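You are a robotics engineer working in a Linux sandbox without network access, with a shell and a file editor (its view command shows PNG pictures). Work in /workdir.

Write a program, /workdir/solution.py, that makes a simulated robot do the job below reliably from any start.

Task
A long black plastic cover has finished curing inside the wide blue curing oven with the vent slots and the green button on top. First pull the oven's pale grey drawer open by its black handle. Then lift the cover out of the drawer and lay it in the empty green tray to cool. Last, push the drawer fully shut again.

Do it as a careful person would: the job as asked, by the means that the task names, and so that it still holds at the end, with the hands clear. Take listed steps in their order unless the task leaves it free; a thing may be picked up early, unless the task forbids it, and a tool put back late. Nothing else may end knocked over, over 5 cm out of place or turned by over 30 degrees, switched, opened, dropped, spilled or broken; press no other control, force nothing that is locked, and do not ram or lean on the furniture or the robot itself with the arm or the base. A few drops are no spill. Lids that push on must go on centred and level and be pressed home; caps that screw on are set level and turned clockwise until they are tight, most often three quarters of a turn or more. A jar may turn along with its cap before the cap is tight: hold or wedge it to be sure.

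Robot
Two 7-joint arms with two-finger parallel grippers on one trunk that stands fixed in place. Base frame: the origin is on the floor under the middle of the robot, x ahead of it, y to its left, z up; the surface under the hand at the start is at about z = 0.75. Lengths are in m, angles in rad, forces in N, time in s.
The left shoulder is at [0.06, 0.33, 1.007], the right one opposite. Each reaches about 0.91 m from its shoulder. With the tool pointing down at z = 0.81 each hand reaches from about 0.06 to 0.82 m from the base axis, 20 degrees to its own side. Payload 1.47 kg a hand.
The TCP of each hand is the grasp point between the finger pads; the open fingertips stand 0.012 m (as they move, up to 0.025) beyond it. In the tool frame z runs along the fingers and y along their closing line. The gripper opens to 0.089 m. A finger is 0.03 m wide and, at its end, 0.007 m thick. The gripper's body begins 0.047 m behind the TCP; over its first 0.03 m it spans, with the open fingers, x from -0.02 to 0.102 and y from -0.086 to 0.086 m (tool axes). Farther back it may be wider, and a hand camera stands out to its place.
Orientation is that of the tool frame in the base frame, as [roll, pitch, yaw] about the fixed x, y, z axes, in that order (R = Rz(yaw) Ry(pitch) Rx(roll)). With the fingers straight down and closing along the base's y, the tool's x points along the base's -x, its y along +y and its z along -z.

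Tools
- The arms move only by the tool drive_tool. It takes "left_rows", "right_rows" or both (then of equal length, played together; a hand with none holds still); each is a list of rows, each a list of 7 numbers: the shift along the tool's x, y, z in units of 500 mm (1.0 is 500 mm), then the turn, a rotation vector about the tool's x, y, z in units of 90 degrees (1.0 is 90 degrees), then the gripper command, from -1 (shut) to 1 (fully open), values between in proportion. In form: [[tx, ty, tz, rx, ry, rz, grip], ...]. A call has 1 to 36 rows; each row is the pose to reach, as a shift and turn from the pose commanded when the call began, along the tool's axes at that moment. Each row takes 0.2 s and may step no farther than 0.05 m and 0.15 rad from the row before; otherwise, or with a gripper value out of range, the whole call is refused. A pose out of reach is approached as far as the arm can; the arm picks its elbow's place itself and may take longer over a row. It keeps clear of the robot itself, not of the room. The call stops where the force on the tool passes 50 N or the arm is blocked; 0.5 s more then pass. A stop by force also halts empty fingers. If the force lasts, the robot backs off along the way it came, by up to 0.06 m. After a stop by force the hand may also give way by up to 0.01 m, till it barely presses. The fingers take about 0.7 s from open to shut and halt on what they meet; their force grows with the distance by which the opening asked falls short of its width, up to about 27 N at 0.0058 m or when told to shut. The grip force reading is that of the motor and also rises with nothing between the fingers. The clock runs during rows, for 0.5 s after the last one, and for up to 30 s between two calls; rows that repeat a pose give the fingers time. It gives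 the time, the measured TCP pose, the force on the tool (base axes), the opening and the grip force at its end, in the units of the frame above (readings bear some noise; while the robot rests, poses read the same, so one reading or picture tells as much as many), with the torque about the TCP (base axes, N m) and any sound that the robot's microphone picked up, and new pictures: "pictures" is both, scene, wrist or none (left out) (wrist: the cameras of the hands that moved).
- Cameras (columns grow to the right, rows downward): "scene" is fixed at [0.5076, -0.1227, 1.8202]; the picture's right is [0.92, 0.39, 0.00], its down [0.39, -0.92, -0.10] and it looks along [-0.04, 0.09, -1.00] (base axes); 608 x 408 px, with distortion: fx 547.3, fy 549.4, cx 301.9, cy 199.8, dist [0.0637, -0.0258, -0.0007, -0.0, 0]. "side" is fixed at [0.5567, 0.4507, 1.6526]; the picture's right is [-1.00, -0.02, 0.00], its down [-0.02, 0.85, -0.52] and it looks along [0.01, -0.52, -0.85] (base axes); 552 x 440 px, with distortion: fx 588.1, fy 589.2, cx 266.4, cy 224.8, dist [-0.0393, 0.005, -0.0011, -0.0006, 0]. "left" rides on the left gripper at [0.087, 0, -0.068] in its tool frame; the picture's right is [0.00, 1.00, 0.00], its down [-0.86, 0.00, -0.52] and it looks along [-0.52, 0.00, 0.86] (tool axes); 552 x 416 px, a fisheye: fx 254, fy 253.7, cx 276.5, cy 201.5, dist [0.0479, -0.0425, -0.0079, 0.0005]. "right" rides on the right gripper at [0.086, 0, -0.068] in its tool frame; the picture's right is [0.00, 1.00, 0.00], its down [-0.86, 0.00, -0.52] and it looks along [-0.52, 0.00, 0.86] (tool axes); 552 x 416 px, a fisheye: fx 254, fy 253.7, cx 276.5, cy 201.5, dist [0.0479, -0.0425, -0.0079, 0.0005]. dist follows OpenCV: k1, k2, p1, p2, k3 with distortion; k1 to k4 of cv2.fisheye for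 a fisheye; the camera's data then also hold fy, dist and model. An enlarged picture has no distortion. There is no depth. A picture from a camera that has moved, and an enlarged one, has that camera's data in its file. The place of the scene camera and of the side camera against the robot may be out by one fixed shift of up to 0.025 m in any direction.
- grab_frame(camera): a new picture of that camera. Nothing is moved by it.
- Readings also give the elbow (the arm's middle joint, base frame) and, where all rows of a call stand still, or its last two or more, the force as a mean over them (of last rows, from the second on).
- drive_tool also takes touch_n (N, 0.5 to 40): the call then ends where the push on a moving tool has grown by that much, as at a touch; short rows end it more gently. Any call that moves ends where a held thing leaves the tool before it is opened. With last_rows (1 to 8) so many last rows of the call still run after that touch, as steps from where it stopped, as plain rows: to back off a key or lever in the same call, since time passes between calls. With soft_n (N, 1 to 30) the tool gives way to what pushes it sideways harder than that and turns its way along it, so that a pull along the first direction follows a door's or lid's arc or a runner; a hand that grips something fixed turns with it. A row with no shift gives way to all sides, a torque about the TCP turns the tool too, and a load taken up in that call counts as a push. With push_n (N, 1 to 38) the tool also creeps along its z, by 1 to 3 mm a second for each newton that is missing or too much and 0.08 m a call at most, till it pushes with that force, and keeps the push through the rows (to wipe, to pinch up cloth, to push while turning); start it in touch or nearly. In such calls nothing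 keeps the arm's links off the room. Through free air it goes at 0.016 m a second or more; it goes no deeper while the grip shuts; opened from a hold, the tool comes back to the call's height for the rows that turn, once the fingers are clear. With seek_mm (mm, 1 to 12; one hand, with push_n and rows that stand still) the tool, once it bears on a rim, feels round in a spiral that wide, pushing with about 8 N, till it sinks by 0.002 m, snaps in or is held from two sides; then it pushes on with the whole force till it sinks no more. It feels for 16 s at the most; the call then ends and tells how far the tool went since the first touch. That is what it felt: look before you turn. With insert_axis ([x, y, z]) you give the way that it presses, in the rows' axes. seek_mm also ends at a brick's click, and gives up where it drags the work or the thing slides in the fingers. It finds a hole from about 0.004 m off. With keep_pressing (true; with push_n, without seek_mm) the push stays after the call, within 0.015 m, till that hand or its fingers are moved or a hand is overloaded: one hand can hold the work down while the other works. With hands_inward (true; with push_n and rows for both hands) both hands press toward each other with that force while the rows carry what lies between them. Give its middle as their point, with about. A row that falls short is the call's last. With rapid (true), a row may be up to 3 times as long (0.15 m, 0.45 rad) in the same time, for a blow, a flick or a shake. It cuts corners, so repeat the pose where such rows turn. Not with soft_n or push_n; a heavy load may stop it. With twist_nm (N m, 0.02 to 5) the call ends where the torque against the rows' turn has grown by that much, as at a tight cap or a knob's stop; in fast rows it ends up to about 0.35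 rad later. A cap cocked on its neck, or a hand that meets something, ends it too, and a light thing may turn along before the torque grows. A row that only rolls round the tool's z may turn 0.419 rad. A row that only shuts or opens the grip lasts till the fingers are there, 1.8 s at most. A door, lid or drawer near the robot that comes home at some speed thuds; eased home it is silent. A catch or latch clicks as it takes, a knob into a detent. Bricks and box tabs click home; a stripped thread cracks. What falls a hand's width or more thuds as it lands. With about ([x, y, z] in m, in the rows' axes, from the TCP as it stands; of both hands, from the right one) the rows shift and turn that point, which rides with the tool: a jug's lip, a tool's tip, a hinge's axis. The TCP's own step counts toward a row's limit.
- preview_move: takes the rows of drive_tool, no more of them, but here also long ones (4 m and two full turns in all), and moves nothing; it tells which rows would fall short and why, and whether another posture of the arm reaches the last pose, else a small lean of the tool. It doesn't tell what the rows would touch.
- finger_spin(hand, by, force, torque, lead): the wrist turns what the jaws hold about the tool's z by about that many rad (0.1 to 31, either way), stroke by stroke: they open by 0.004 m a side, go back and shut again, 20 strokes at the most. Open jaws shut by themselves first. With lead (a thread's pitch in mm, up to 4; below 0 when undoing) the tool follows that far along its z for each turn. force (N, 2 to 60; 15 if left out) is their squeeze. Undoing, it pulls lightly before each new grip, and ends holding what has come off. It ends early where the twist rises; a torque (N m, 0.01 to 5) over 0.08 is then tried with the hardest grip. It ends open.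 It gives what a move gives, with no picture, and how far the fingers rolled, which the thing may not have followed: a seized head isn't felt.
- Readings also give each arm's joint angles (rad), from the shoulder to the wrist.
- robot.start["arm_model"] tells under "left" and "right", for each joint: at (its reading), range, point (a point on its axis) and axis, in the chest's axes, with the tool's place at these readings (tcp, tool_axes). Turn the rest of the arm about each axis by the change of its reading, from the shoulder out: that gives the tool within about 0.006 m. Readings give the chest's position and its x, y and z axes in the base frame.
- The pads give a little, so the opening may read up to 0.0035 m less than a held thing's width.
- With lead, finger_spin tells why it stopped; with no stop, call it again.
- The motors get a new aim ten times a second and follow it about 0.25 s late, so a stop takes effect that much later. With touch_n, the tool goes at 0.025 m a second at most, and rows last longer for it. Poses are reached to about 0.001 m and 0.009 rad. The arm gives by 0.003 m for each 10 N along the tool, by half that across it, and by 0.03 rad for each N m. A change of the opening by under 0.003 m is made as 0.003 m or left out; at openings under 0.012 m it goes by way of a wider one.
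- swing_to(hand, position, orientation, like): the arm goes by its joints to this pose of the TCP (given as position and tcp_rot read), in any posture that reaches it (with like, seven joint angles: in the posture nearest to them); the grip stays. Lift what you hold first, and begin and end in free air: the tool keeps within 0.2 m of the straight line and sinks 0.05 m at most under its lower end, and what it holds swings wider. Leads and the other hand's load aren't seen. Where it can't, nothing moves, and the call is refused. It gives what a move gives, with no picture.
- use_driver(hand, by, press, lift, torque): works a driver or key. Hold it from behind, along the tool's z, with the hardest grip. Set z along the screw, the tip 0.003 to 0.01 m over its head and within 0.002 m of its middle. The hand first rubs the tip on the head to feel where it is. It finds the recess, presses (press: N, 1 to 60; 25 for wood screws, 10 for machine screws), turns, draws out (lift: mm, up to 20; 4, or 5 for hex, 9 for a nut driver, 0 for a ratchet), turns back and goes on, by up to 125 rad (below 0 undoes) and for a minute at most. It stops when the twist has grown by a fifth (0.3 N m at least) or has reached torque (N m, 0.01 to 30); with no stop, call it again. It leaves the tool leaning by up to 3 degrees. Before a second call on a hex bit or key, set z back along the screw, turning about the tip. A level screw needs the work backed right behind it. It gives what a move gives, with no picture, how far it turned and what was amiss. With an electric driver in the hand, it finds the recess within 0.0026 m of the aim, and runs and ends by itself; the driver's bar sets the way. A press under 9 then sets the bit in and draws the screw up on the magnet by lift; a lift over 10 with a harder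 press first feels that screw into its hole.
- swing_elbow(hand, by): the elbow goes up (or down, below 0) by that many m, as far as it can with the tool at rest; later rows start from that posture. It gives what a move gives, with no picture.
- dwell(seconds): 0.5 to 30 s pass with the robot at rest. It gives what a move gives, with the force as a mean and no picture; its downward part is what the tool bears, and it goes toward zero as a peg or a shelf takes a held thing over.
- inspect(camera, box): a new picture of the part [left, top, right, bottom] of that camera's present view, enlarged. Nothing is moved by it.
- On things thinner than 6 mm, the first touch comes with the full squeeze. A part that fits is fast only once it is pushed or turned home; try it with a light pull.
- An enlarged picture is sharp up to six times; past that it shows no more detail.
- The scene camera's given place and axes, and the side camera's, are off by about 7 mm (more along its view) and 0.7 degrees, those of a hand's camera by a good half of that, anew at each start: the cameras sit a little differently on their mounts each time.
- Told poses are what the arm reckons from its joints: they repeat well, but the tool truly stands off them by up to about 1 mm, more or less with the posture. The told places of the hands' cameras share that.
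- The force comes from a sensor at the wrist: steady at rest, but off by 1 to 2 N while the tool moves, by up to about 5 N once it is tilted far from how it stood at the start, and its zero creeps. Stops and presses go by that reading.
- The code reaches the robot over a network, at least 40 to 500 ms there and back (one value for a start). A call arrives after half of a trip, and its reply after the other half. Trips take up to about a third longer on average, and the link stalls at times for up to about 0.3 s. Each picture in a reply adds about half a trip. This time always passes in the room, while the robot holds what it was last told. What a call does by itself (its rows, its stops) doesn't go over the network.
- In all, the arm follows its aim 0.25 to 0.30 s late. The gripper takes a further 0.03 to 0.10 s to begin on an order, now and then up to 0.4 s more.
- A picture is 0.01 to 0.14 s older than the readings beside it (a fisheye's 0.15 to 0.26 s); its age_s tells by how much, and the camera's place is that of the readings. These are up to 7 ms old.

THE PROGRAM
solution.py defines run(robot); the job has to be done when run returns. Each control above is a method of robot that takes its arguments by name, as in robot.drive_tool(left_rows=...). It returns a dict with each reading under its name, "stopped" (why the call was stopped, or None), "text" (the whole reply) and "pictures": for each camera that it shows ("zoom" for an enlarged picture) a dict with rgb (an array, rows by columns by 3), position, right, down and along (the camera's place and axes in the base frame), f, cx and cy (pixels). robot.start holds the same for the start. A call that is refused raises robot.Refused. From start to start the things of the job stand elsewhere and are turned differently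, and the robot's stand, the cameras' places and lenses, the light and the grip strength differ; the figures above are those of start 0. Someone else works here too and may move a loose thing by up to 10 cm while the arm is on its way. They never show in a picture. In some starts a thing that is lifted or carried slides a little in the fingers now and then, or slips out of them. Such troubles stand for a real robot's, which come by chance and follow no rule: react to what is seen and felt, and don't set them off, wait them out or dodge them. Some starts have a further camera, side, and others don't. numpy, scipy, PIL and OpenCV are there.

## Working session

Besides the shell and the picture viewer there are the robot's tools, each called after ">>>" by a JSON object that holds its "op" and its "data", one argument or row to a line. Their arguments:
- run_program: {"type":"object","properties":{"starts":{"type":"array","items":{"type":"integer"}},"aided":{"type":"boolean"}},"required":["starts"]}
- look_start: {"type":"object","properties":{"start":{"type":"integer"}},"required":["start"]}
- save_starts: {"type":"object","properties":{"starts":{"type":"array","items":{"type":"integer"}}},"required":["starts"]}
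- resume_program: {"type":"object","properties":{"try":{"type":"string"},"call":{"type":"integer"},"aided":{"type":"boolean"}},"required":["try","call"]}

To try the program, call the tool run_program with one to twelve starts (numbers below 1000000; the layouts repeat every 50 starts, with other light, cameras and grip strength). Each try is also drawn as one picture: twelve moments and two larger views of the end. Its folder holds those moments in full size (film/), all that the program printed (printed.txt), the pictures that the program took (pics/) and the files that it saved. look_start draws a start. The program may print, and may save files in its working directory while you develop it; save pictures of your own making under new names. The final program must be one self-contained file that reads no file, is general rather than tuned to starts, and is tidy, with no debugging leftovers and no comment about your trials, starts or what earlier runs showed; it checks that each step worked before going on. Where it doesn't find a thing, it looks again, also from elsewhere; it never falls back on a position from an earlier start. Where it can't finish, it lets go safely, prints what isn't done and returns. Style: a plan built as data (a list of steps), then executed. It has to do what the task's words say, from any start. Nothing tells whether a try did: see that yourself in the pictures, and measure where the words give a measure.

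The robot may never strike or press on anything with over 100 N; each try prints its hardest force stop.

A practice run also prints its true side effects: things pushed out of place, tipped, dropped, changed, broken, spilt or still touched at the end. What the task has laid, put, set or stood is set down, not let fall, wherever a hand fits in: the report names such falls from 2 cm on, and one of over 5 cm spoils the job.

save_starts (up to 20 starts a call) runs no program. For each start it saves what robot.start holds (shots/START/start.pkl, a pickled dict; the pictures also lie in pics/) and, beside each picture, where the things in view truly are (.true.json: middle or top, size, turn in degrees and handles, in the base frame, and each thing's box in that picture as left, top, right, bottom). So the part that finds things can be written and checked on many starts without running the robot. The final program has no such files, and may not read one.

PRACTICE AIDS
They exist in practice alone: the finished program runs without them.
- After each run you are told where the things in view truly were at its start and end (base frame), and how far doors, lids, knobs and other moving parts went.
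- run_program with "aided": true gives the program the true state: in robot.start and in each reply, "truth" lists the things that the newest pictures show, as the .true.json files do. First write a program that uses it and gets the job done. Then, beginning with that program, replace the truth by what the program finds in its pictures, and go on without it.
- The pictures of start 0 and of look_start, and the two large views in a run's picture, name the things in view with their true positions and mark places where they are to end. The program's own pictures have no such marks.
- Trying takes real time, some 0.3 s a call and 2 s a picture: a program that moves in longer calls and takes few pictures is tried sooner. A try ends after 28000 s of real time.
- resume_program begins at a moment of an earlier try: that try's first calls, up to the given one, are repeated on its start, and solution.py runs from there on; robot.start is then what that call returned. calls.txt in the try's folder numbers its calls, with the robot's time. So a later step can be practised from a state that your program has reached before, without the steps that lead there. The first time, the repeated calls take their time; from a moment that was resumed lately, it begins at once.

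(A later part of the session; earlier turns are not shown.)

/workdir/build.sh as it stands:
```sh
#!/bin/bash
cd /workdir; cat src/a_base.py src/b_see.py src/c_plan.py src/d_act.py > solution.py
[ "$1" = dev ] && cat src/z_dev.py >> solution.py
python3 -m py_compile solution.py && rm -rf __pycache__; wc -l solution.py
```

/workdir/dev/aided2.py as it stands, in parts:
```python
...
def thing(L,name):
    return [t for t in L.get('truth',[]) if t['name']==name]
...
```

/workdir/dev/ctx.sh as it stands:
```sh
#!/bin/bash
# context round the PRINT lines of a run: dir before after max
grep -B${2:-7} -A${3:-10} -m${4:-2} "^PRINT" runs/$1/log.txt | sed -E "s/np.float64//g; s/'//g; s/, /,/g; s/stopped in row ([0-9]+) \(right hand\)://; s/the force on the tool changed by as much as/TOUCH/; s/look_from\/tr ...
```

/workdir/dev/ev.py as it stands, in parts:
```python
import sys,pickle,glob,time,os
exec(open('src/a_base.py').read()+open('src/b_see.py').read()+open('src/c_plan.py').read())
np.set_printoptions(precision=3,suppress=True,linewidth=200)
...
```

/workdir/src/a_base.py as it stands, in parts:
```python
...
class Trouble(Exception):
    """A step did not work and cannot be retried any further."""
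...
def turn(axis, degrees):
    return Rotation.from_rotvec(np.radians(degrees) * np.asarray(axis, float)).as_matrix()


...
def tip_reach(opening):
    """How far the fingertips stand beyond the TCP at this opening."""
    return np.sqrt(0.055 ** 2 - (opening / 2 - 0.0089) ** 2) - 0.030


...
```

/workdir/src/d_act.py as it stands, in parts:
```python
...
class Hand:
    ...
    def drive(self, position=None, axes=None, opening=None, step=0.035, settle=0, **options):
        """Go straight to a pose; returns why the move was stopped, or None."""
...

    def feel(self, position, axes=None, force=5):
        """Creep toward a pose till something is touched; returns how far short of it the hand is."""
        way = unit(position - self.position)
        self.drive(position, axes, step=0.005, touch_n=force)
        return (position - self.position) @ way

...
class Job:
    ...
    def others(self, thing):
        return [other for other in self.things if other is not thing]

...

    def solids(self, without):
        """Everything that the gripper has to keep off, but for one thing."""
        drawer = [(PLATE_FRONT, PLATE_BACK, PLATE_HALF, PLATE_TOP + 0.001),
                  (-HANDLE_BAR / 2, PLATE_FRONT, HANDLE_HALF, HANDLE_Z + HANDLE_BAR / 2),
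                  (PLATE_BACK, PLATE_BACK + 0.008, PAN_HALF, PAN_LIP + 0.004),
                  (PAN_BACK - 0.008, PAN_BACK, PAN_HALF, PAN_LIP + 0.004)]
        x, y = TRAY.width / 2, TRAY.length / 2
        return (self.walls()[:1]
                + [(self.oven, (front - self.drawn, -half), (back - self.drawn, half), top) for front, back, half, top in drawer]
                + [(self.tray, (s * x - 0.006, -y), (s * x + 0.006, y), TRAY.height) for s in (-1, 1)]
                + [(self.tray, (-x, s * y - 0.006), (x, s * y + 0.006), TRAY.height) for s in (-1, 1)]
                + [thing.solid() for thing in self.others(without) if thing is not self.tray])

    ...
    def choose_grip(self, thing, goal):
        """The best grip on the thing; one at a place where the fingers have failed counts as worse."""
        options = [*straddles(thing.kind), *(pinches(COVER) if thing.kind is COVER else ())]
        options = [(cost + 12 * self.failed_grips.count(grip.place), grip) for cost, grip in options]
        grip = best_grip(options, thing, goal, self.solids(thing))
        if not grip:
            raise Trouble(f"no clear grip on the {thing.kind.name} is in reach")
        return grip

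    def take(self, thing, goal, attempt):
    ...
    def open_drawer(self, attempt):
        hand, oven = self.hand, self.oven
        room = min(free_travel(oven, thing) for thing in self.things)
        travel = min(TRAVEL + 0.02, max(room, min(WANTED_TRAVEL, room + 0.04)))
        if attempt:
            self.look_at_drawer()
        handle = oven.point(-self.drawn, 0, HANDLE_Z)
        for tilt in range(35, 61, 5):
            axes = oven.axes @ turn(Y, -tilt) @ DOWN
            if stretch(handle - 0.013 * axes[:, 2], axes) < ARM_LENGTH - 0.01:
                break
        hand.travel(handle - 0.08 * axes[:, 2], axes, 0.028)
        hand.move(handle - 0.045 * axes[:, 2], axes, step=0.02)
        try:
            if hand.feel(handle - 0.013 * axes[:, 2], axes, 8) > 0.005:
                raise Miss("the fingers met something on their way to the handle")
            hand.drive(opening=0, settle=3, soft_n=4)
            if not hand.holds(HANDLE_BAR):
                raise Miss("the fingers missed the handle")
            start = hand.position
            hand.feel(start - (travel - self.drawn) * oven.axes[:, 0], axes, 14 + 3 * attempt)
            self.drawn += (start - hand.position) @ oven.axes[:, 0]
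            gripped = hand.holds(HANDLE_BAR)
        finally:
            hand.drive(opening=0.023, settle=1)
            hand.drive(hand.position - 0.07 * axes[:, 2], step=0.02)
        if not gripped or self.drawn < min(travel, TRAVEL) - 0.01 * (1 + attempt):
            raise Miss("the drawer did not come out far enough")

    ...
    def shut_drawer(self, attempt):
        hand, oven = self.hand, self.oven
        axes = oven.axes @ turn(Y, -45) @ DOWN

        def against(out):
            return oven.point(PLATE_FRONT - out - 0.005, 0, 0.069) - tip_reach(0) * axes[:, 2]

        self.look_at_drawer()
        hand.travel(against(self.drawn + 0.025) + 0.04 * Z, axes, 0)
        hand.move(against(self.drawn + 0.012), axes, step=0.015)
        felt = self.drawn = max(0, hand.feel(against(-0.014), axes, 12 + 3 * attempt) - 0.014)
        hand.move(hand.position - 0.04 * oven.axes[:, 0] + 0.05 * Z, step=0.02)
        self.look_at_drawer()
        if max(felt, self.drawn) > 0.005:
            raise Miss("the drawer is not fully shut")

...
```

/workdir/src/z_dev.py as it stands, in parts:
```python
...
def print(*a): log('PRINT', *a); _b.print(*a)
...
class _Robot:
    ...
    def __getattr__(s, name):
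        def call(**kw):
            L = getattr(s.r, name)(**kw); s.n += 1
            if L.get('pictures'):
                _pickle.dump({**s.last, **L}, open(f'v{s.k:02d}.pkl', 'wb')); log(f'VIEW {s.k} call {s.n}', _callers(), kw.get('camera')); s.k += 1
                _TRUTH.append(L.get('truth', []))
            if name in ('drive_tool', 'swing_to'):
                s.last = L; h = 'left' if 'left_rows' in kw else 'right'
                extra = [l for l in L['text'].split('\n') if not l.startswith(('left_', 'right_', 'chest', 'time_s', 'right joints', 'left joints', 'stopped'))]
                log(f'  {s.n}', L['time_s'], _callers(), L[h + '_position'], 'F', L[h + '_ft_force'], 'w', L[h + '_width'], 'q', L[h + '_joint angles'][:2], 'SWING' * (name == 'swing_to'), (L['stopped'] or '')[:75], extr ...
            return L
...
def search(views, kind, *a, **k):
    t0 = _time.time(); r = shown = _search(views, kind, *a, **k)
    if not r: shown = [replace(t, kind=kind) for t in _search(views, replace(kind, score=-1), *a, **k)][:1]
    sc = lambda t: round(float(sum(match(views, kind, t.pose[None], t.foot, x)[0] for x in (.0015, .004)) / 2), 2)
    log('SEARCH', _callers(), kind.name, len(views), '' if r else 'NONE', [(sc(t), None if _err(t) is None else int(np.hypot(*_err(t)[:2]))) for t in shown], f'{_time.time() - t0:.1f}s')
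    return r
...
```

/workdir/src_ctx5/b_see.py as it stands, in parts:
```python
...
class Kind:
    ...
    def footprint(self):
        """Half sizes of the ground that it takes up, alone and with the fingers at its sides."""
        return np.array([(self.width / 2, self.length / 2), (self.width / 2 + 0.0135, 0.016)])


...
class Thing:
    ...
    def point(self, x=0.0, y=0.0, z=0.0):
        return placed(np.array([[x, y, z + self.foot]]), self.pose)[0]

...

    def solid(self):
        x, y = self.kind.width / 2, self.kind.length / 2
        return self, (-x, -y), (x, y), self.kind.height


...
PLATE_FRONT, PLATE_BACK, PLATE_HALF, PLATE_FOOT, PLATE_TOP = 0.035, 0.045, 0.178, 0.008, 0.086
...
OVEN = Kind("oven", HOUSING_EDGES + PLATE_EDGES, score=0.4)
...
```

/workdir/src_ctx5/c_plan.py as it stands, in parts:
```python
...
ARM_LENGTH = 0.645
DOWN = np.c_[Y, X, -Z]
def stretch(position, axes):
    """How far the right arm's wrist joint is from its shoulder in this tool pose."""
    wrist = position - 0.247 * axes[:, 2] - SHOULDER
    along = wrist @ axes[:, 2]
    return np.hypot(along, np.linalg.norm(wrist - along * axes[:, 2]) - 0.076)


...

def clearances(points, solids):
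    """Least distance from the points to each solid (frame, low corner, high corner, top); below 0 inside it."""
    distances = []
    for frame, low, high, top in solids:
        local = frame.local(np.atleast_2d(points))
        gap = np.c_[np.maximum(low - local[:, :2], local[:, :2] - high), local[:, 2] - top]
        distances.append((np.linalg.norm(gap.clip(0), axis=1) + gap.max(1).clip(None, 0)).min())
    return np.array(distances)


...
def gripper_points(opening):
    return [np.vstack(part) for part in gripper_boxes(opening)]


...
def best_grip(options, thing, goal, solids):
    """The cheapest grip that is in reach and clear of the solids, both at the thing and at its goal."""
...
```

View /workdir/pics/m.png

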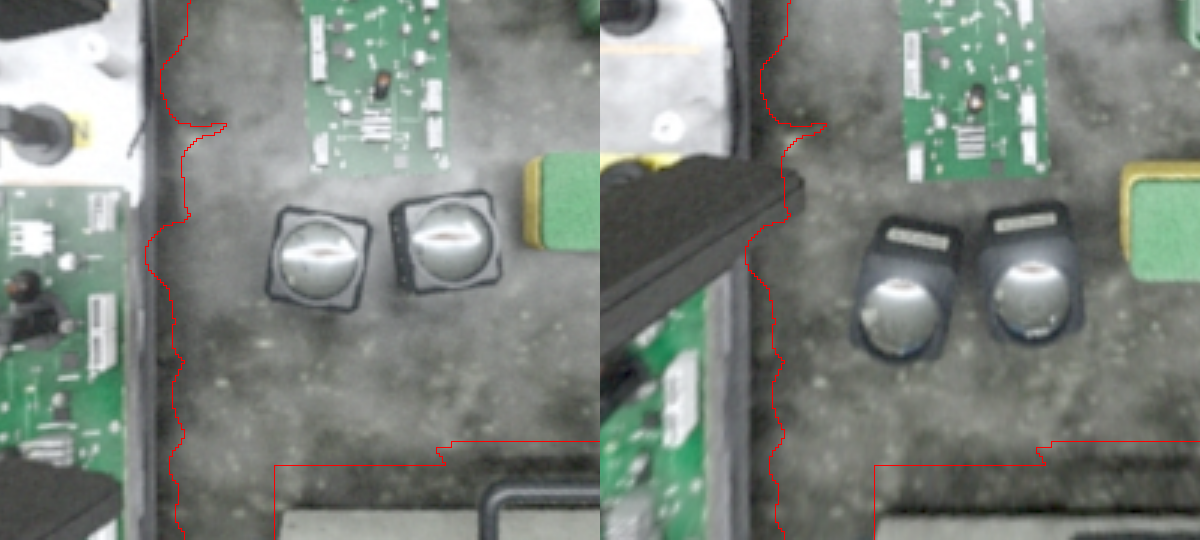

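```bash
cd /workdir; python3 - <<'E'
import glob,re
for d in sorted(glob.glob('runs/02[356]_*')):
    L=open(d+'/log.txt').read().split('\n'); H=eval([l for l in L if l.startswith("FIT [('oven'") and 'tray' in l][0][4:].replace('] [[','], [['))[0][0][1]
    for i,l in enumerate(L):
        if l.startswith('ROUTE lamp') and not any('shut_drawer' in x for x in L[:i]):
            r=eval(l[16:l.rindex(']')+1]); F=[re.search(r'F \[.*?, .*?, (.*?)\]',x).group(1) for x in L[i+1:i+4]]
            z=[re.search(r', ([\d.]+)\] F',x).group(1) for x in (L[i-1],L[i+4])]
            print(d[5:],'from',round(r[0][0]-H[0],3),round(r[0][1]-H[1],3),'to',round(r[2][0]-H[0],3),round(r[2][1]-H[1],3),F,'dz',round(float(z[1])-float(z[0]),4))
E
```

```text
023_start51 from -0.149 -0.079 to -0.064 -0.212 ['-1.5', '-1.6', '-1.4'] dz -0.0001
023_start51 from -0.141 -0.155 to -0.162 -0.198 ['-1.6', '-1.4', '-1.3'] dz -0.0001
023_start55 from -0.155 -0.154 to -0.158 -0.165 ['-1.1', '-0.9', '-0.8'] dz 0.0
023_start55 from -0.165 -0.08 to -0.16 -0.1 ['-0.9', '-0.8', '-1.0'] dz -0.0001
023_start67 from -0.16 -0.155 to -0.164 -0.164 ['-1.0', '-1.2', '-0.9'] dz 0.0001
023_start67 from -0.17 -0.079 to -0.164 -0.1 ['-1.1', '-1.1', '-1.1'] dz -0.0001
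023_start68 from -0.17 -0.155 to -0.17 -0.164 ['-0.8', '-0.9', '-1.0'] dz -0.0001
023_start68 from -0.179 -0.079 to -0.172 -0.1 ['-1.0', '-0.9', '-1.0'] dz 0.0
023_start71 from -0.136 -0.078 to -0.052 -0.212 ['-0.5', '-1.1', '-1.2'] dz 0.0001
023_start71 from -0.13 -0.154 to -0.152 -0.202 ['-1.5', '0.7', '3.2'] dz 0.0114
023_start75 from -0.156 -0.078 to -0.072 -0.212 ['-1.0', '-1.0', '-0.7'] dz 0.0
023_start75 from -0.148 -0.154 to -0.164 -0.194 ['-0.5', '-0.2', '-0.7'] dz -0.0001
025_start75 from -0.155 -0.08 to -0.072 -0.212 ['-0.9', '-0.7', '-0.6'] dz 0.0002
025_start75 from -0.146 -0.156 to -0.162 -0.198 ['-0.8', '-0.7', '-0.9'] dz 0.0001
026_start101 from -0.151 -0.079 to -0.066 -0.212 ['-0.9', '-0.7', '-1.0'] dz 0.0
026_start101 from -0.144 -0.154 to -0.164 -0.2 ['-1.0', '-0.8', '-0.8'] dz 0.0001
026_start105 from -0.154 -0.155 to -0.156 -0.165 ['-1.4', '-1.3', '-1.0'] dz -0.0002
026_start105 from -0.164 -0.079 to -0.158 -0.1 ['-1.0', '-0.9', '-1.1'] dz 0.0
026_start106 from -0.145 -0.079 to -0.054 -0.212 ['-1.1', '-1.2', '-1.3'] dz 0.0036
026_start106 from -0.136 -0.155 to -0.136 -0.21 ['0.5', '2.0', '4.3'] dz 0.0124
026_start117 from -0.161 -0.155 to -0.164 -0.164 ['-0.9', '-1.0', '-1.1'] dz 0.0004
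026_start117 from -0.172 -0.079 to -0.164 -0.1 ['-1.0', '-1.0', '-1.0'] dz 0.0002
026_start118 from -0.169 -0.154 to -0.17 -0.164 ['-0.6', '-0.8', '-0.4'] dz 0.0001
026_start118 from -0.179 -0.081 to -0.172 -0.1 ['-0.8', '-1.2', '-0.4'] dz 0.0003
026_start121 from -0.137 -0.08 to -0.052 -0.212 ['-1.2', '-0.9', '1.8'] dz 0.0135
026_start121 from -0.049 -0.195 to -0.052 -0.212 ['-1.4', '-1.1', '-0.9'] dz -0.0002
026_start121 from -0.129 -0.154 to -0.154 -0.204 ['-1.2', '1.5', '3.2'] dz 0.0128
026_start122 from -0.154 -0.156 to -0.154 -0.164 ['-1.2', '-1.1', '-1.1'] dz 0.0
026_start122 from -0.164 -0.08 to -0.156 -0.1 ['-1.0', '-1.1', '-1.0'] dz 0.0002
026_start123 from -0.167 -0.156 to -0.168 -0.164 ['-1.4', '-1.2', '-0.8'] dz 0.0001
026_start123 from -0.178 -0.08 to -0.17 -0.101 ['-0.8', '-1.1', '-0.6'] dz 0.0
026_start126 from -0.141 -0.081 to -0.056 -0.213 ['-0.8', '-0.8', '-1.2'] dz 0.0001
026_start126 from -0.133 -0.156 to -0.154 -0.202 ['-1.2', '-1.6', '-1.3'] dz 0.0
026_start129 from -0.137 -0.079 to -0.052 -0.212 ['-1.3', '-0.9', '1.4'] dz 0.013
026_start129 from -0.048 -0.193 to -0.052 -0.212 ['-1.1', '-1.0', '1.2'] dz 0.0122
026_start129 from -0.128 -0.155 to -0.154 -0.204 ['-1.3', '-1.1', '-0.9'] dz 0.0
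```

```bash
cd /workdir; python3 - <<'E'
import glob,re
for d in sorted(glob.glob('runs/026_*'))+['runs/023_start71','runs/023_start127']:
    L=open(d+'/log.txt').read().split('\n'); out=[]
    for i,l in enumerate(L):
        if l.startswith('ROUTE'):
            z0=float(re.search(r', ([\d.]+)\] F',L[i-1]).group(1)); r='LOST'
            for x in L[i+1:i+9]:
                if x.startswith('PRINT'): break
                if 'set_down/move' in x: r=round((float(re.search(r', ([\d.]+)\] F',x).group(1))-z0)*1e3); break
            out.append(l.split()[1][0]+str(r))
        if 'lay_in_tray/set_down/move' in l and 'set_down/move' not in L[i-1]: out.append('COVER'+re.search(r', ([\d.]+)\] F',l).group(1))
    print(d[5:],*out)
E
sed -n '/^ROUTE lamp head \[\[0.66/,+5p' runs/026_start106/log.txt | head -6 | cut -c1-120
```

```text
026_start101 b0 p0 l0 l0 COVER0.7884 l0 l0 p0 b0
026_start105 b0 p0 l0 l-1 COVER0.7867 l0 l0 p0 b0
026_start106 b-3 p0 l3 l12 COVER0.7904 l0 l0 pLOST pLOST p1 b13
026_start114 b0 pLOST COVER0.7964
026_start117 b0 p0 l0 l0 COVER0.7891 l0 l3 p0 b0
026_start118 b0 p0 l0 l0 COVER0.7894 l0 l0 p0 b0
026_start121 b0 pLOST p4 l13 l0 l13 COVER0.7882 l0 l0 p0 b0
026_start122 b0 p0 l0 l0 COVER0.7889 l0 l0 p0 b0
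026_start123 b0 p0 l0 l0 COVER0.7881 l0 l0 p0 b-1
026_start124 b0 pLOST p0 COVER0.7889 pLOST p0 b0
026_start126 b0 p0 l0 l0 COVER0.7881 l0 l0 p0 b0
026_start129 b0 p5 l13 l12 l0 COVER0.7899 l13 l0 p0 b0
023_start71 b0 p0 l0 l11 COVER0.7926 l0 l0 p0 b13
023_start127 COVER0.7899
ROUTE lamp head [[0.668, -0.274], [0.668, -0.301], [0.668, -0.329]] 0.012
  75 121.3 relocate/carry/move [0.6682, -0.2707, 0.8096] F [0.2, 0.1, 0.5] w 0.0562 q [-0.454, 0.771]   
  76 122.3 relocate/carry/move [0.6675, -0.2967, 0.8096] F [0.1, 2.3, 2.0] w 0.0562 q [-0.497, 0.764]   
  77 123.3 relocate/carry/move [0.6681, -0.3259, 0.8099] F [0.2, 2.9, 4.3] w 0.0562 q [-0.545, 0.761]   
  78 124.4 relocate/set_down/feel [0.6677, -0.3282, 0.8097] F [-0.5, 0.3, 1.5] w 0.0562 q [-0.545, 0.759]  stopped in ro
  79 125.6 relocate/set_down/feel [0.668, -0.3278, 0.8097] F [-0.5, -0.7, 0.8] w 0.0562 q [-0.541, 0.759]  stopped in ro
```

```bash
cd /workdir; python3 - <<'E'
exec(''.join(open(f'/workdir/src/{n}.py').read() for n in ('a_base','b_see','c_plan','d_act')))
for H in ((0.853,-0.02),(0.853,-0.07),(0.803,-0.02)):
    oven=Thing(OVEN,np.array([*H,0.]))
    for t in (45,50,55):
        axes=turn(Y,-t)@DOWN
        p=oven.point(PLATE_FRONT-0.005,0,0.069)-tip_reach(0)*axes[:,2]
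        f,b=[q@axes.T+p for q in gripper_points(0.0)]
        print(H,t,p.round(4),round(stretch(p,axes),4),'lowest body',b[:,2].min().round(3), 'at x', (b[b[:,2].argmin(),0]-p[0]).round(3))
E
```

```text
(0.853, -0.02) 45 [ 0.8658 -0.02    0.8362] 0.646 lowest body 0.829 at x -0.069
(0.853, -0.02) 50 [ 0.8644 -0.02    0.8346] 0.6367 lowest body 0.822 at x -0.068
(0.853, -0.02) 55 [ 0.8631 -0.02    0.8329] 0.6296 lowest body 0.814 at x -0.067
(0.853, -0.07) 45 [ 0.8658 -0.07    0.8362] 0.6268 lowest body 0.829 at x -0.069
(0.853, -0.07) 50 [ 0.8644 -0.07    0.8346] 0.6176 lowest body 0.822 at x -0.068
(0.853, -0.07) 55 [ 0.8631 -0.07    0.8329] 0.6107 lowest body 0.814 at x -0.067
(0.803, -0.02) 45 [ 0.8158 -0.02    0.8362] 0.6009 lowest body 0.829 at x -0.069
(0.803, -0.02) 50 [ 0.8144 -0.02    0.8346] 0.5917 lowest body 0.822 at x -0.068
(0.803, -0.02) 55 [ 0.8131 -0.02    0.8329] 0.5847 lowest body 0.814 at x -0.067
```

```bash
cd /workdir; python3 - <<'E'
p='src/d_act.py'; s=open(p).read()
def rep(a,b):
    global s
    assert s.count(a)==1,a
    s=s.replace(a,b)
rep('''        for tilt in range(35, 61, 5):
            axes = oven.axes @ turn(Y, -tilt) @ DOWN
            if stretch(handle - 0.013 * axes[:, 2], axes) < ARM_LENGTH - 0.01:
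                break
''','''        axes = facing(oven, handle, 0.013, range(35, 61, 5))
''')
rep('''        axes = oven.axes @ turn(Y, -45) @ DOWN

''','''        axes = facing(oven, oven.point(PLATE_FRONT, 0, 0.069), tip_reach(0), (45, 50))

''')
rep('''        felt = self.drawn = max(0, hand.feel(against(-0.014), axes, 12 + 3 * attempt) - 0.014)
''','''        short = hand.feel(against(0.014), axes, 12 + 3 * attempt)
        if short < 0.005:
            short = hand.feel(against(-0.014), axes, 12 + 3 * attempt, step=0.0015) - 0.028
        felt = self.drawn = max(0, short + 0.014)
''')
rep('''    def feel(self, position, axes=None, force=5):''','''    def feel(self, position, axes=None, force=5, step=0.005):''')
rep('''self.drive(position, axes, step=0.005, touch_n=force)''','''self.drive(position, axes, step=step, touch_n=force)''')
rep('''    def solids(self, without):
        """Everything that the gripper has to keep off, but for one thing."""''','''    def solids(self, without, give=0.0):
        """Everything that the gripper has to keep off, but for one thing; loose things may `give` way so far."""''')
rep('''[thing.solid() for thing in self.others(without) if thing is not self.tray]''','''[thing.solid(-give) for thing in self.others(without) if thing is not self.tray]''')
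rep('''        grip = best_grip(options, thing, goal, self.solids(thing))
        if not grip:
            raise Trouble(f"no clear grip on the {thing.kind.name} is in reach")
        return grip
''','''        for give in (0.0, 0.004, 0.008):
            grip = best_grip(options, thing, goal, self.solids(thing, give))
            if grip:
                return grip
        raise Trouble(f"no clear grip on the {thing.kind.name} is in reach")
''')
open(p,'w').write(s)
p='src/b_see.py'; s=open(p).read()
rep('''    def solid(self):
        x, y = self.kind.width / 2, self.kind.length / 2
''','''    def solid(self, margin=0.0):
        x, y = self.kind.footprint[0] + margin
''')
open(p,'w').write(s)
p='src/c_plan.py'; s=open(p).read()
rep('''def clearances(points, solids):''','''def facing(oven, point, beyond, tilts):
    """Tool axes tilted toward the oven no more than is needed to reach a point with the place `beyond` the TCP."""
    for tilt in tilts:
        axes = oven.axes @ turn(Y, -tilt) @ DOWN
        if stretch(point - beyond * axes[:, 2], axes) < ARM_LENGTH - 0.01:
            break
    return axes


def clearances(points, solids):''')
open(p,'w').write(s)
E
grep -n "facing" src/*.py | cut -c1-140
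```

```text
src/b_see.py:12:    facing: np.ndarray
src/b_see.py:15:def straight(cue, start, end, count, rising, facing=Z):
src/b_see.py:17:    return Edge(cue, points, *(np.tile(v, (count, 1)) for v in (unit(points[-1] - points[0]), rising, facing)))
src/b_see.py:29:            for z, inset, facing in ([(top, 0, Z)] if foot is None else [(top, 0, -n), (foot, taper, n)]):
src/b_see.py:32:                                      int(reach / 0.008) + 3, sign * n, facing))
src/b_see.py:178:    def faces(self, points, facing):
src/b_see.py:179:        return ((self.eye - points) * facing).sum(-1) > 0
src/b_see.py:188:        rising, facing = placed(edge.rising, turns), placed(edge.facing, turns)
src/b_see.py:192:            faces = view.faces(points, facing)
src/b_see.py:236:        along, rising, facing = (v @ thing.axes.T for v in (edge.along, edge.rising, edge.facing))
src/b_see.py:247:        good &= view.shows(line[at]) & view.faces(points, facing)
src/c_plan.py:24:def facing(oven, point, beyond, tilts):
src/d_act.py:377:        axes = facing(oven, handle, 0.013, range(35, 61, 5))
src/d_act.py:413:        axes = facing(oven, oven.point(PLATE_FRONT, 0, 0.069), tip_reach(0), (45, 50))
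```

```bash
cd /workdir; sed -i 's/^def facing(oven/def slanted_axes(oven/' src/c_plan.py; sed -i 's/axes = facing(oven/axes = slanted_axes(oven/' src/d_act.py; sed -i "s/'time_s', 'right joints'/'time_s', 'stops so', 'right joints'/" src/z_dev.py; ./build.sh dev
```

```text
1208 solution.py
```

>>> {"op": "run_program", "data": {
  "starts": [114,177,153,160,163,166],
  "aided": true
}}

```text
start 114: the program ran to its end; ended at 266 s after 125 calls; force stops 0; side effects: none; picture: runs/028_start114/film.png
truly, at the start (base frame, m): curing box drawer middle [0.888, -0.02, 0.784], slid to 0.0 (shut 0.0, open 0.17); green pass tray top [0.401, 0.15, 0.754], turned 0.0 degrees; driver board middle [0.433, -0.14, 0.762], turned -88.0 degrees; green pass tray middle [0.401, 0.15, 0.765], turned 0.0 degrees; lamp head middle [0.611, -0.1, 0.778], turned -82.0 degrees; lamp head middle [0.621, -0.175, 0.778], turned -100.0 degrees; sponge middle [0.586, 0.005, 0.765]; board brush middle [0.591, 0.13, 0.767], turned -90.0 degrees; alcohol pad middle [0.657, 0.1, 0.757], turned -90.0 degrees; white-dot hub bearing middle [0.69, 0.315, 0.775], slid to 0.0 (shut 0.0, open 0.007); white-dot spindle hub middle [0.69, 0.315, 0.761], turned -90.0 degrees; yellow-dot hub bearing middle [0.695, 0.375, 0.775], slid to 0.0 (shut 0.0, open 0.007); white spacer middle [0.728, 0.262, 0.768], turned -90.0 degrees; yellow-dot spindle hub middle [0.695, 0.375, 0.761], turned -90.0 degrees
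truly, at the end (base frame, m): curing box drawer middle [0.888, -0.02, 0.784], slid to -0.0 (shut 0.0, open 0.17); black yoke cover middle [0.4, 0.149, 0.765], turned 90.0 degrees; green pass tray top [0.401, 0.15, 0.754], turned 0.0 degrees; driver board middle [0.433, -0.14, 0.762], turned -88.0 degrees; lamp head middle [0.621, -0.175, 0.778], turned -100.0 degrees; lamp head middle [0.611, -0.1, 0.778], turned -82.0 degrees; lamp head middle [0.575, 0.545, 0.778], turned -84.0 degrees; lamp head middle [0.57, 0.615, 0.778], turned -84.0 degrees; motor lead middle [0.385, -0.588, 0.764]; lamp head middle [0.665, 0.535, 0.778], turned -87.0 degrees; red-dot hub bearing middle [0.69, 0.435, 0.775], slid to 0.0 (shut 0.0, open 0.007); sponge middle [0.586, 0.005, 0.765]; white connector middle [0.295, -0.586, 0.753], turned 178.0 degrees; lamp head middle [0.66, 0.61, 0.778], turned -101.0 degrees; yellow-dot hub bearing middle [0.695, 0.375, 0.775], slid to 0.0 (shut 0.0, open 0.007); red-dot spindle hub middle [0.69, 0.435, 0.761], turned -90.0 degrees
truly, parts that move: curing box drawer slides from 0 (shut) to 170 (open) mm: 0 at the start, 0 to 156.3 on the way, -0 at the end; white-dot hub bearing slides from 0 (shut) to 7 (open) mm: 0 at the start, 0 to 0 on the way, 0 at the end; yellow-dot hub bearing slides from 0 (shut) to 7 (open) mm: 0 at the start, 0 to 0 on the way, 0 at the end; curing box start button slides from 0 (shut) to 4 (open) mm: -0 at the start, -0 to -0 on the way, -0 at the end; press ram slides from 0 (shut) to 50 (open) mm: 0 at the start, 0 to 0 on the way, 0 at the end; red-dot hub bearing slides from 0 (shut) to 7 (open) mm: 0 at the start, 0 to 0 on the way, 0 at the end; press lever turns from 0 (shut) to 110 (open) degrees: -0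 at the start, -0 to -0 on the way, -0 at the end

start 177: the program ran to its end; ended at 134 s after 61 calls; force stops 0; side effects: none; picture: runs/028_start177/film.png
truly, at the start (base frame, m): curing box drawer middle [0.938, -0.02, 0.784], slid to 0.0 (shut 0.0, open 0.17); black yoke cover middle [1.016, -0.052, 0.78], turned -92.0 degrees; green pass tray top [0.443, 0.15, 0.754], turned 0.0 degrees; green pass tray middle [0.443, 0.15, 0.765], turned 0.0 degrees; driver board middle [0.475, -0.14, 0.762], turned -88.0 degrees; board brush middle [0.633, 0.13, 0.767], turned -90.0 degrees; sponge middle [0.628, 0.005, 0.765]; lamp head middle [0.663, -0.175, 0.778], turned -100.0 degrees; lamp head middle [0.653, -0.1, 0.778], turned -82.0 degrees; alcohol pad middle [0.699, 0.1, 0.757], turned -90.0 degrees; white-dot hub bearing middle [0.74, 0.315, 0.775], slid to 0.0 (shut 0.0, open 0.007); white-dot spindle hub middle [0.74, 0.315, 0.761], turned -90.0 degrees; white spacer middle [0.778, 0.262, 0.768], turned -90.0 degrees; yellow-dot hub bearing middle [0.745, 0.375, 0.775], slid to 0.0 (shut 0.0, open 0.007); yellow-dot spindle hub middle [0.745, 0.375, 0.761], turned -90.0 degrees
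truly, at the end (base frame, m): curing box drawer middle [0.938, -0.02, 0.784], slid to -0.0 (shut 0.0, open 0.17); black yoke cover middle [0.441, 0.15, 0.765], turned -90.0 degrees; green pass tray top [0.443, 0.15, 0.754], turned 0.0 degrees; driver board middle [0.475, -0.14, 0.762], turned -88.0 degrees; lamp head middle [0.663, -0.175, 0.778], turned -100.0 degrees; lamp head middle [0.625, 0.545, 0.778], turned -84.0 degrees; lamp head middle [0.653, -0.1, 0.778], turned -82.0 degrees; lamp head middle [0.62, 0.615, 0.778], turned -84.0 degrees; motor lead middle [0.435, -0.588, 0.764]; white connector middle [0.345, -0.586, 0.753], turned 178.0 degrees; lamp head middle [0.715, 0.535, 0.778], turned -87.0 degrees; red-dot hub bearing middle [0.74, 0.435, 0.775], slid to 0.0 (shut 0.0, open 0.007); lamp head middle [0.71, 0.61, 0.778], turned -101.0 degrees; yellow-dot hub bearing middle [0.745, 0.375, 0.775], slid to 0.0 (shut 0.0, open 0.007); red-dot spindle hub middle [0.74, 0.435, 0.761], turned -90.0 degrees; sponge middle [0.628, 0.005, 0.765]
truly, parts that move: curing box drawer slides from 0 (shut) to 170 (open) mm: 0 at the start, 0 to 156.6 on the way, -0 at the end; white-dot hub bearing slides from 0 (shut) to 7 (open) mm: 0 at the start, 0 to 0 on the way, 0 at the end; yellow-dot hub bearing slides from 0 (shut) to 7 (open) mm: 0 at the start, 0 to 0 on the way, 0 at the end; curing box start button slides from 0 (shut) to 4 (open) mm: -0 at the start, -0 to -0 on the way, -0 at the end; press ram slides from 0 (shut) to 50 (open) mm: 0 at the start, 0 to 0 on the way, 0 at the end; press lever turns from 0 (shut) to 110 (open) degrees: -0 at the start, -0 to -0 on the way, -0 at the end; red-dot hub bearing slides from 0 (shut) to 7 (open)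 mm: 0 at the start, 0 to 0 on the way, 0 at the end

start 153: the program ran to its end; ended at 157 s after 78 calls; force stops 0; side effects: none; picture: runs/028_start153/film.png
truly, at the start (base frame, m): curing box drawer middle [0.888, -0.02, 0.784], slid to 0.0 (shut 0.0, open 0.17); black yoke cover middle [0.941, -0.01, 0.78], turned 121.0 degrees; green pass tray top [0.314, 0.15, 0.754], turned 0.0 degrees; lamp head middle [0.534, -0.175, 0.778], turned -100.0 degrees; lamp head middle [0.524, -0.1, 0.778], turned -82.0 degrees; board brush middle [0.504, 0.13, 0.767], turned -90.0 degrees; driver board middle [0.346, -0.14, 0.762], turned -88.0 degrees; alcohol pad middle [0.57, 0.1, 0.757], turned -90.0 degrees; green pass tray middle [0.314, 0.15, 0.765], turned 0.0 degrees; sponge middle [0.499, 0.005, 0.765]; white-dot hub bearing middle [0.69, 0.315, 0.775], slid to 0.0 (shut 0.0, open 0.007); white-dot spindle hub middle [0.69, 0.315, 0.761], turned -90.0 degrees; white spacer middle [0.728, 0.262, 0.768], turned -90.0 degrees; yellow-dot hub bearing middle [0.695, 0.375, 0.775], slid to 0.0 (shut 0.0, open 0.007); yellow-dot spindle hub middle [0.695, 0.375, 0.761], turned -90.0 degrees; white spacer middle [0.749, 0.299, 0.768], turned -90.0 degrees
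truly, at the end (base frame, m): curing box drawer middle [0.888, -0.02, 0.784], slid to -0.0 (shut 0.0, open 0.17); black yoke cover middle [0.311, 0.147, 0.765], turned 90.0 degrees; green pass tray top [0.314, 0.15, 0.754], turned 0.0 degrees; lamp head middle [0.534, -0.175, 0.778], turned -100.0 degrees; lamp head middle [0.524, -0.1, 0.778], turned -82.0 degrees; driver board middle [0.346, -0.14, 0.762], turned -88.0 degrees; motor lead middle [0.385, -0.588, 0.764]; sponge middle [0.499, 0.005, 0.765]; lamp head middle [0.575, 0.545, 0.778], turned -84.0 degrees; white connector middle [0.295, -0.586, 0.753], turned 178.0 degrees; lamp head middle [0.57, 0.615, 0.778], turned -84.0 degrees; green pass tray middle [0.314, 0.15, 0.765], turned 0.0 degrees
truly, parts that move: curing box drawer slides from 0 (shut) to 170 (open) mm: 0 at the start, 0 to 170 on the way, -0 at the end; white-dot hub bearing slides from 0 (shut) to 7 (open) mm: 0 at the start, 0 to 0 on the way, 0 at the end; yellow-dot hub bearing slides from 0 (shut) to 7 (open) mm: 0 at the start, 0 to 0 on the way, 0 at the end; curing box start button slides from 0 (shut) to 4 (open) mm: -0 at the start, -0 to -0 on the way, -0 at the end; red-dot hub bearing slides from 0 (shut) to 7 (open) mm: 0 at the start, 0 to 0 on the way, 0 at the end; press ram slides from 0 (shut) to 50 (open) mm: 0 at the start, 0 to 0 on the way, 0 at the end; press lever turns from 0 (shut) to 110 (open) degrees: -0 at the start, -0 to -0 on the way, -0 at the end
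lay the cover in the green tray: stopped in row 5 (right hand): the held thing left the tool; the commanded pose is now the measured one

start 160: the program ran to its end; ended at 138 s after 65 calls; force stops 0; side effects: none; picture: runs/028_start160/film.png
truly, at the start (base frame, m): curing box drawer middle [0.838, -0.02, 0.784], slid to 0.0 (shut 0.0, open 0.17); black yoke cover middle [0.853, -0.068, 0.78], turned 97.0 degrees; green pass tray top [0.32, 0.182, 0.754], turned 0.0 degrees; board brush middle [0.51, 0.162, 0.767], turned -90.0 degrees; green pass tray middle [0.32, 0.182, 0.765], turned 0.0 degrees; lamp head middle [0.54, -0.143, 0.778], turned -100.0 degrees; driver board middle [0.352, -0.108, 0.762], turned -88.0 degrees; alcohol pad middle [0.576, 0.132, 0.757], turned -90.0 degrees; sponge middle [0.505, 0.037, 0.765]; lamp head middle [0.53, -0.068, 0.778], turned -82.0 degrees; white-dot hub bearing middle [0.64, 0.315, 0.775], slid to 0.0 (shut 0.0, open 0.007); white-dot spindle hub middle [0.64, 0.315, 0.761], turned -90.0 degrees; white spacer middle [0.678, 0.262, 0.768], turned -90.0 degrees; yellow-dot hub bearing middle [0.645, 0.375, 0.775], slid to 0.0 (shut 0.0, open 0.007); yellow-dot spindle hub middle [0.645, 0.375, 0.761], turned -90.0 degrees; white spacer middle [0.699, 0.299, 0.768], turned -90.0 degrees
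truly, at the end (base frame, m): curing box drawer middle [0.838, -0.02, 0.784], slid to -0.0 (shut 0.0, open 0.17); black yoke cover middle [0.32, 0.18, 0.765], turned 91.0 degrees; green pass tray top [0.32, 0.182, 0.754], turned 0.0 degrees; lamp head middle [0.54, -0.143, 0.778], turned -100.0 degrees; driver board middle [0.352, -0.108, 0.762], turned -88.0 degrees; lamp head middle [0.53, -0.068, 0.778], turned -82.0 degrees; lamp head middle [0.525, 0.545, 0.778], turned -84.0 degrees; lamp head middle [0.52, 0.615, 0.778], turned -84.0 degrees; motor lead middle [0.335, -0.588, 0.764]; lamp head middle [0.615, 0.535, 0.778], turned -87.0 degrees; sponge middle [0.505, 0.037, 0.765]; green pass tray middle [0.32, 0.182, 0.765], turned 0.0 degrees; lamp head middle [0.61, 0.61, 0.778], turned -101.0 degrees; red-dot hub bearing middle [0.64, 0.435, 0.775], slid to 0.0 (shut 0.0, open 0.007); curing box start button middle [0.84, -0.14, 0.88], slid to -0.0 (shut 0.0, open 0.004)
truly, parts that move: curing box drawer slides from 0 (shut) to 170 (open) mm: 0 at the start, 0 to 170 on the way, -0 at the end; white-dot hub bearing slides from 0 (shut) to 7 (open) mm: 0 at the start, 0 to 0 on the way, 0 at the end; yellow-dot hub bearing slides from 0 (shut) to 7 (open) mm: 0 at the start, 0 to 0 on the way, 0 at the end; red-dot hub bearing slides from 0 (shut) to 7 (open) mm: 0 at the start, 0 to 0 on the way, 0 at the end; curing box start button slides from 0 (shut) to 4 (open) mm: -0 at the start, -0 to -0 on the way, -0 at the end; press ram slides from 0 (shut) to 50 (open) mm: 0 at the start, 0 to 0 on the way, 0 at the end; press lever turns from 0 (shut) to 110 (open) degrees: -0 at the start, -0 to -0 on the way, -0 at the end

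start 163: the program ran to its end; ended at 160 s after 64 calls; force stops 0; side effects: none; picture: runs/028_start163/film.png
truly, at the start (base frame, m): curing box drawer middle [0.838, -0.07, 0.784], slid to 0.0 (shut 0.0, open 0.17); black yoke cover middle [0.885, -0.102, 0.78], turned -81.0 degrees; green pass tray top [0.32, 0.052, 0.754], turned 0.0 degrees; white-dot hub bearing middle [0.64, 0.265, 0.775], slid to 0.0 (shut 0.0, open 0.007); white-dot spindle hub middle [0.64, 0.265, 0.761], turned -90.0 degrees; white spacer middle [0.678, 0.212, 0.768], turned -90.0 degrees; yellow-dot hub bearing middle [0.645, 0.325, 0.775], slid to 0.0 (shut 0.0, open 0.007); board brush middle [0.51, 0.032, 0.767], turned -90.0 degrees; yellow-dot spindle hub middle [0.645, 0.325, 0.761], turned -90.0 degrees; white spacer middle [0.699, 0.249, 0.768], turned -90.0 degrees; white spacer middle [0.687, 0.291, 0.768], turned -90.0 degrees; lamp head middle [0.53, -0.198, 0.778], turned -82.0 degrees; press ram middle [0.8, 0.28, 0.915], slid to 0.0 (shut 0.0, open 0.05); red-dot hub bearing middle [0.64, 0.385, 0.775], slid to 0.0 (shut 0.0, open 0.007); white spacer middle [0.708, 0.314, 0.768], turned -90.0 degrees; lid middle [0.765, 0.165, 0.791], turned -90.0 degrees
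truly, at the end (base frame, m): curing box drawer middle [0.838, -0.07, 0.784], slid to -0.0 (shut 0.0, open 0.17); black yoke cover middle [0.317, 0.056, 0.765], turned -90.0 degrees; green pass tray top [0.32, 0.052, 0.754], turned 0.0 degrees; lamp head middle [0.54, -0.273, 0.778], turned -100.0 degrees; lamp head middle [0.53, -0.198, 0.778], turned -82.0 degrees; driver board middle [0.352, -0.238, 0.762], turned -88.0 degrees; sponge middle [0.505, -0.093, 0.765]; lamp head middle [0.525, 0.495, 0.778], turned -84.0 degrees; lamp head middle [0.52, 0.565, 0.778], turned -84.0 degrees; board brush middle [0.51, 0.032, 0.767], turned -90.0 degrees; alcohol pad middle [0.576, 0.002, 0.757], turned -90.0 degrees; curing box start button middle [0.84, -0.19, 0.88], slid to -0.0 (shut 0.0, open 0.004); green pass tray middle [0.32, 0.052, 0.765], turned 0.0 degrees; lamp head middle [0.615, 0.485, 0.778], turned -87.0 degrees; red-dot hub bearing middle [0.64, 0.385, 0.775], slid to 0.0 (shut 0.0, open 0.007); motor lead middle [0.335, -0.638, 0.764]
truly, parts that move: curing box drawer slides from 0 (shut) to 170 (open) mm: 0 at the start, 0 to 170 on the way, -0 at the end; white-dot hub bearing slides from 0 (shut) to 7 (open) mm: 0 at the start, 0 to 0 on the way, 0 at the end; yellow-dot hub bearing slides from 0 (shut) to 7 (open) mm: 0 at the start, 0 to 0 on the way, 0 at the end; press ram slides from 0 (shut) to 50 (open) mm: 0 at the start, 0 to 0 on the way, 0 at the end; red-dot hub bearing slides from 0 (shut) to 7 (open) mm: 0 at the start, 0 to 0 on the way, 0 at the end; motor pinion turns from 0 (shut) to 360 (open) degrees: -0 at the start, -0 to -0 on the way, -0 at the end; curing box start button slides from 0 (shut) to 4 (open) mm: -0 at the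 start, -0 to -0 on the way, -0 at the end; press lever turns from 0 (shut) to 110 (open) degrees: -0 at the start, -0 to -0 on the way, -0 at the end

start 166: the program ran to its end; ended at 137 s after 62 calls; force stops 0; side effects: none; picture: runs/028_start166/film.png
truly, at the start (base frame, m): curing box drawer middle [0.888, -0.12, 0.784], slid to 0.0 (shut 0.0, open 0.17); green pass tray top [0.37, 0.01, 0.754], turned 0.0 degrees; green pass tray middle [0.37, 0.01, 0.765], turned 0.0 degrees; driver board middle [0.402, -0.28, 0.762], turned -88.0 degrees; board brush middle [0.56, -0.01, 0.767], turned -90.0 degrees; lamp head middle [0.58, -0.24, 0.778], turned -82.0 degrees; white-dot hub bearing middle [0.69, 0.215, 0.775], slid to 0.0 (shut 0.0, open 0.007); lamp head middle [0.59, -0.315, 0.778], turned -100.0 degrees; white-dot spindle hub middle [0.69, 0.215, 0.761], turned -90.0 degrees; sponge middle [0.555, -0.135, 0.765]; alcohol pad middle [0.626, -0.04, 0.757], turned -90.0 degrees; yellow-dot hub bearing middle [0.695, 0.275, 0.775], slid to 0.0 (shut 0.0, open 0.007); white spacer middle [0.728, 0.162, 0.768], turned -90.0 degrees; yellow-dot spindle hub middle [0.695, 0.275, 0.761], turned -90.0 degrees; red-dot hub bearing middle [0.69, 0.335, 0.775], slid to 0.0 (shut 0.0, open 0.007); white spacer middle [0.737, 0.241, 0.768], turned -90.0 degrees
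truly, at the end (base frame, m): curing box drawer middle [0.888, -0.12, 0.784], slid to -0.0 (shut 0.0, open 0.17); black yoke cover middle [0.368, 0.014, 0.765], turned 91.0 degrees; green pass tray top [0.37, 0.01, 0.754], turned 0.0 degrees; driver board middle [0.402, -0.28, 0.762], turned -88.0 degrees; lamp head middle [0.59, -0.315, 0.778], turned -100.0 degrees; lamp head middle [0.58, -0.24, 0.778], turned -82.0 degrees; sponge middle [0.555, -0.135, 0.765]; lamp head middle [0.575, 0.445, 0.778], turned -84.0 degrees; board brush middle [0.56, -0.01, 0.767], turned -90.0 degrees; alcohol pad middle [0.626, -0.04, 0.757], turned -90.0 degrees; lamp head middle [0.57, 0.515, 0.778], turned -84.0 degrees; green pass tray middle [0.37, 0.01, 0.765], turned 0.0 degrees; lamp head middle [0.665, 0.435, 0.778], turned -87.0 degrees; red-dot hub bearing middle [0.69, 0.335, 0.775], slid to 0.0 (shut 0.0, open 0.007); yellow-dot hub bearing middle [0.695, 0.275, 0.775], slid to 0.0 (shut 0.0, open 0.007)
truly, parts that move: curing box drawer slides from 0 (shut) to 170 (open) mm: 0 at the start, 0 to 170 on the way, -0 at the end; white-dot hub bearing slides from 0 (shut) to 7 (open) mm: 0 at the start, 0 to 0 on the way, 0 at the end; yellow-dot hub bearing slides from 0 (shut) to 7 (open) mm: 0 at the start, 0 to 0 on the way, 0 at the end; red-dot hub bearing slides from 0 (shut) to 7 (open) mm: 0 at the start, 0 to 0 on the way, 0 at the end; motor pinion turns from 0 (shut) to 360 (open) degrees: -0 at the start, -0 to -0 on the way, -0 at the end; curing box start button slides from 0 (shut) to 4 (open) mm: -0 at the start, -0 to -0 on the way, -0 at the end; press ram slides from 0 (shut) to 50 (open) mm: 0 at the start, 0 to 0 on the way, 0 at the end; press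 lever turns from 0 (shut) to 110 (open) degrees: -0 at the start, -0 to -0 on the way, -0 at the end
```

```bash
cd /workdir; W=170 dev/ctx.sh 028_start153 8 12 1 | grep -v "^VIEW"; grep -h "shut_drawer/feel" runs/028_*/log.txt | sed -E "s/, /,/g; s/shut_drawer.feel//; s/ w 0.0//; s/q \[[^]]*\]//; s/\(right hand\): the force on the tool//" | cut -c1-125
```

```text
SEARCH move_cover/take/sight cover 1  [(0.99,1)] 0.1s
FIT [(cover,[0.7718,-0.0085,0.534],[0.8,1.5,-0.4])] []
  36 73.8 move_cover/take/move [0.7417,-0.0558,0.9125] F [0.2,0.0,-0.4] w 0.0191   
  37 75.5 move_cover/take/move [0.7541,-0.0509,0.8526] F [0.2,-0.1,-0.2] w 0.0191   
  38 78.1 move_cover/take/feel [0.7539,-0.0506,0.803] F [0.4,0.2,0.0] w 0.0191   
  39 79.8 move_cover/take/move [0.7535,-0.0499,0.8028] F [0.0,0.1,-0.5] w 0.0029   
  40 81.3 move_cover/lift_out/carry/move [0.7537,-0.0509,0.8237] F [0.3,-0.1,-1.4] w 0.0029   
  41 83.3 move_cover/lift_out/carry/move [0.7529,-0.0509,0.8217] F [-0.1,0.1,-0.6] w 0.0   the held thing left the tool; the commanded  
PRINT lay the cover in the green tray:  the held thing left the tool; the commanded pose is now the measured one
  42 84.8 let_go [0.753,-0.0511,0.8217] F [0.0,0.1,-0.2] w 0.0   
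  43 86.8 let_go [0.7491,-0.0518,0.92] F [-0.2,0.4,-0.3] w 0.0   
  44 88.4 move_cover/find_cover/look_down/move [0.693,-0.0883,0.9803] F [0.5,-0.5,-0.5] w 0.0887   
SEARCH move_cover/find_cover cover 1  [(0.99,1)] 0.2s
FIT [(cover,[0.7846,-0.0208,0.2225],[-0.4,1.2,-0.3])] []
GRIP Grip(spot=(-0.034,-0.03),width=0.003,opening=0.019,depth=0.005,lean=15,cant=(7.5),bias=0.0,heading=0.0) (0.635,0.0147) 0.3s
  46 90.7 move_cover/take/move [0.7377,-0.0501,0.9132] F [0.4,-0.5,-0.4] w 0.0887   
SEARCH move_cover/take/sight cover 1  [(1.0,1)] 0.1s
FIT [(cover,[0.7848,-0.021,0.2189],[-0.2,1.0,-0.5])] []
  48 91.9 move_cover/take/move [0.7407,-0.056,0.9146] F [0.1,-0.3,-0.4] w 0.0183   
  87 192.3  [0.8017,-0.0215,0.8354] F [-1.4,1.7,-0.2]    
  88 196.0  [0.817,-0.0208,0.8362] F [-1.3,2.0,-0.1]   stopped in row 14  changed by as much as ['heard: click']
  72 141.1  [0.8021,-0.0191,0.8348] F [-1.3,0.0,0.1]    
  73 144.7  [0.8171,-0.0181,0.8358] F [-1.3,-0.1,-0.2]   stopped in row 15  changed by as much as ['heard: click']
  59 124.0  [0.7535,-0.0201,0.8364] F [0.4,-0.9,0.0]    
  60 127.4  [0.7672,-0.0208,0.8364] F [0.3,-0.6,0.5]   stopped in row 14  changed by as much as ['heard: click']
  58 143.5  [0.7519,-0.0703,0.8371] F [0.0,-0.1,0.0]    
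  59 147.5  [0.7673,-0.0706,0.837] F [-1.3,-0.6,0.7]   stopped in row 15  changed by as much as ['heard: click']
  54 115.7  [0.8007,-0.1208,0.8356] F [0.0,0.1,0.2]    
  55 119.4  [0.8172,-0.1211,0.837] F [0.0,0.0,0.3]   stopped in row 15  changed by as much as ['heard: click']
  55 119.8  [0.8524,-0.0208,0.8359] F [0.9,-0.6,-0.2]    
  56 123.1  [0.8668,-0.0205,0.8354] F [-1.8,-1.2,0.3]   stopped in row 13  changed by as much as ['heard: click']
```

```bash
cd /workdir; ./build.sh; cp solution.py dev/final_v1.py; grep -n "open(\|pickle\|truth\|imwrite\|^import\|^from\|print(" solution.py; python3 -m pyflakes solution.py 2>&1 | head; awk 'length>130' solution.py | wc -l
```

```text
1151 solution.py
2:import contextlib
3:import functools
4:import itertools
5:from dataclasses import dataclass, replace
7:import cv2
8:import numpy as np
9:from scipy.ndimage import map_coordinates
10:from scipy.spatial.transform import Rotation
137:    def footprint(self):
1130:            print(f"{step.text}: {trouble}")
1141:                print("Not done:", undone.text)
1151:        print("Not done: the drawer was not opened and the cover was not moved")
python3.13: No module named pyflakes
2
```

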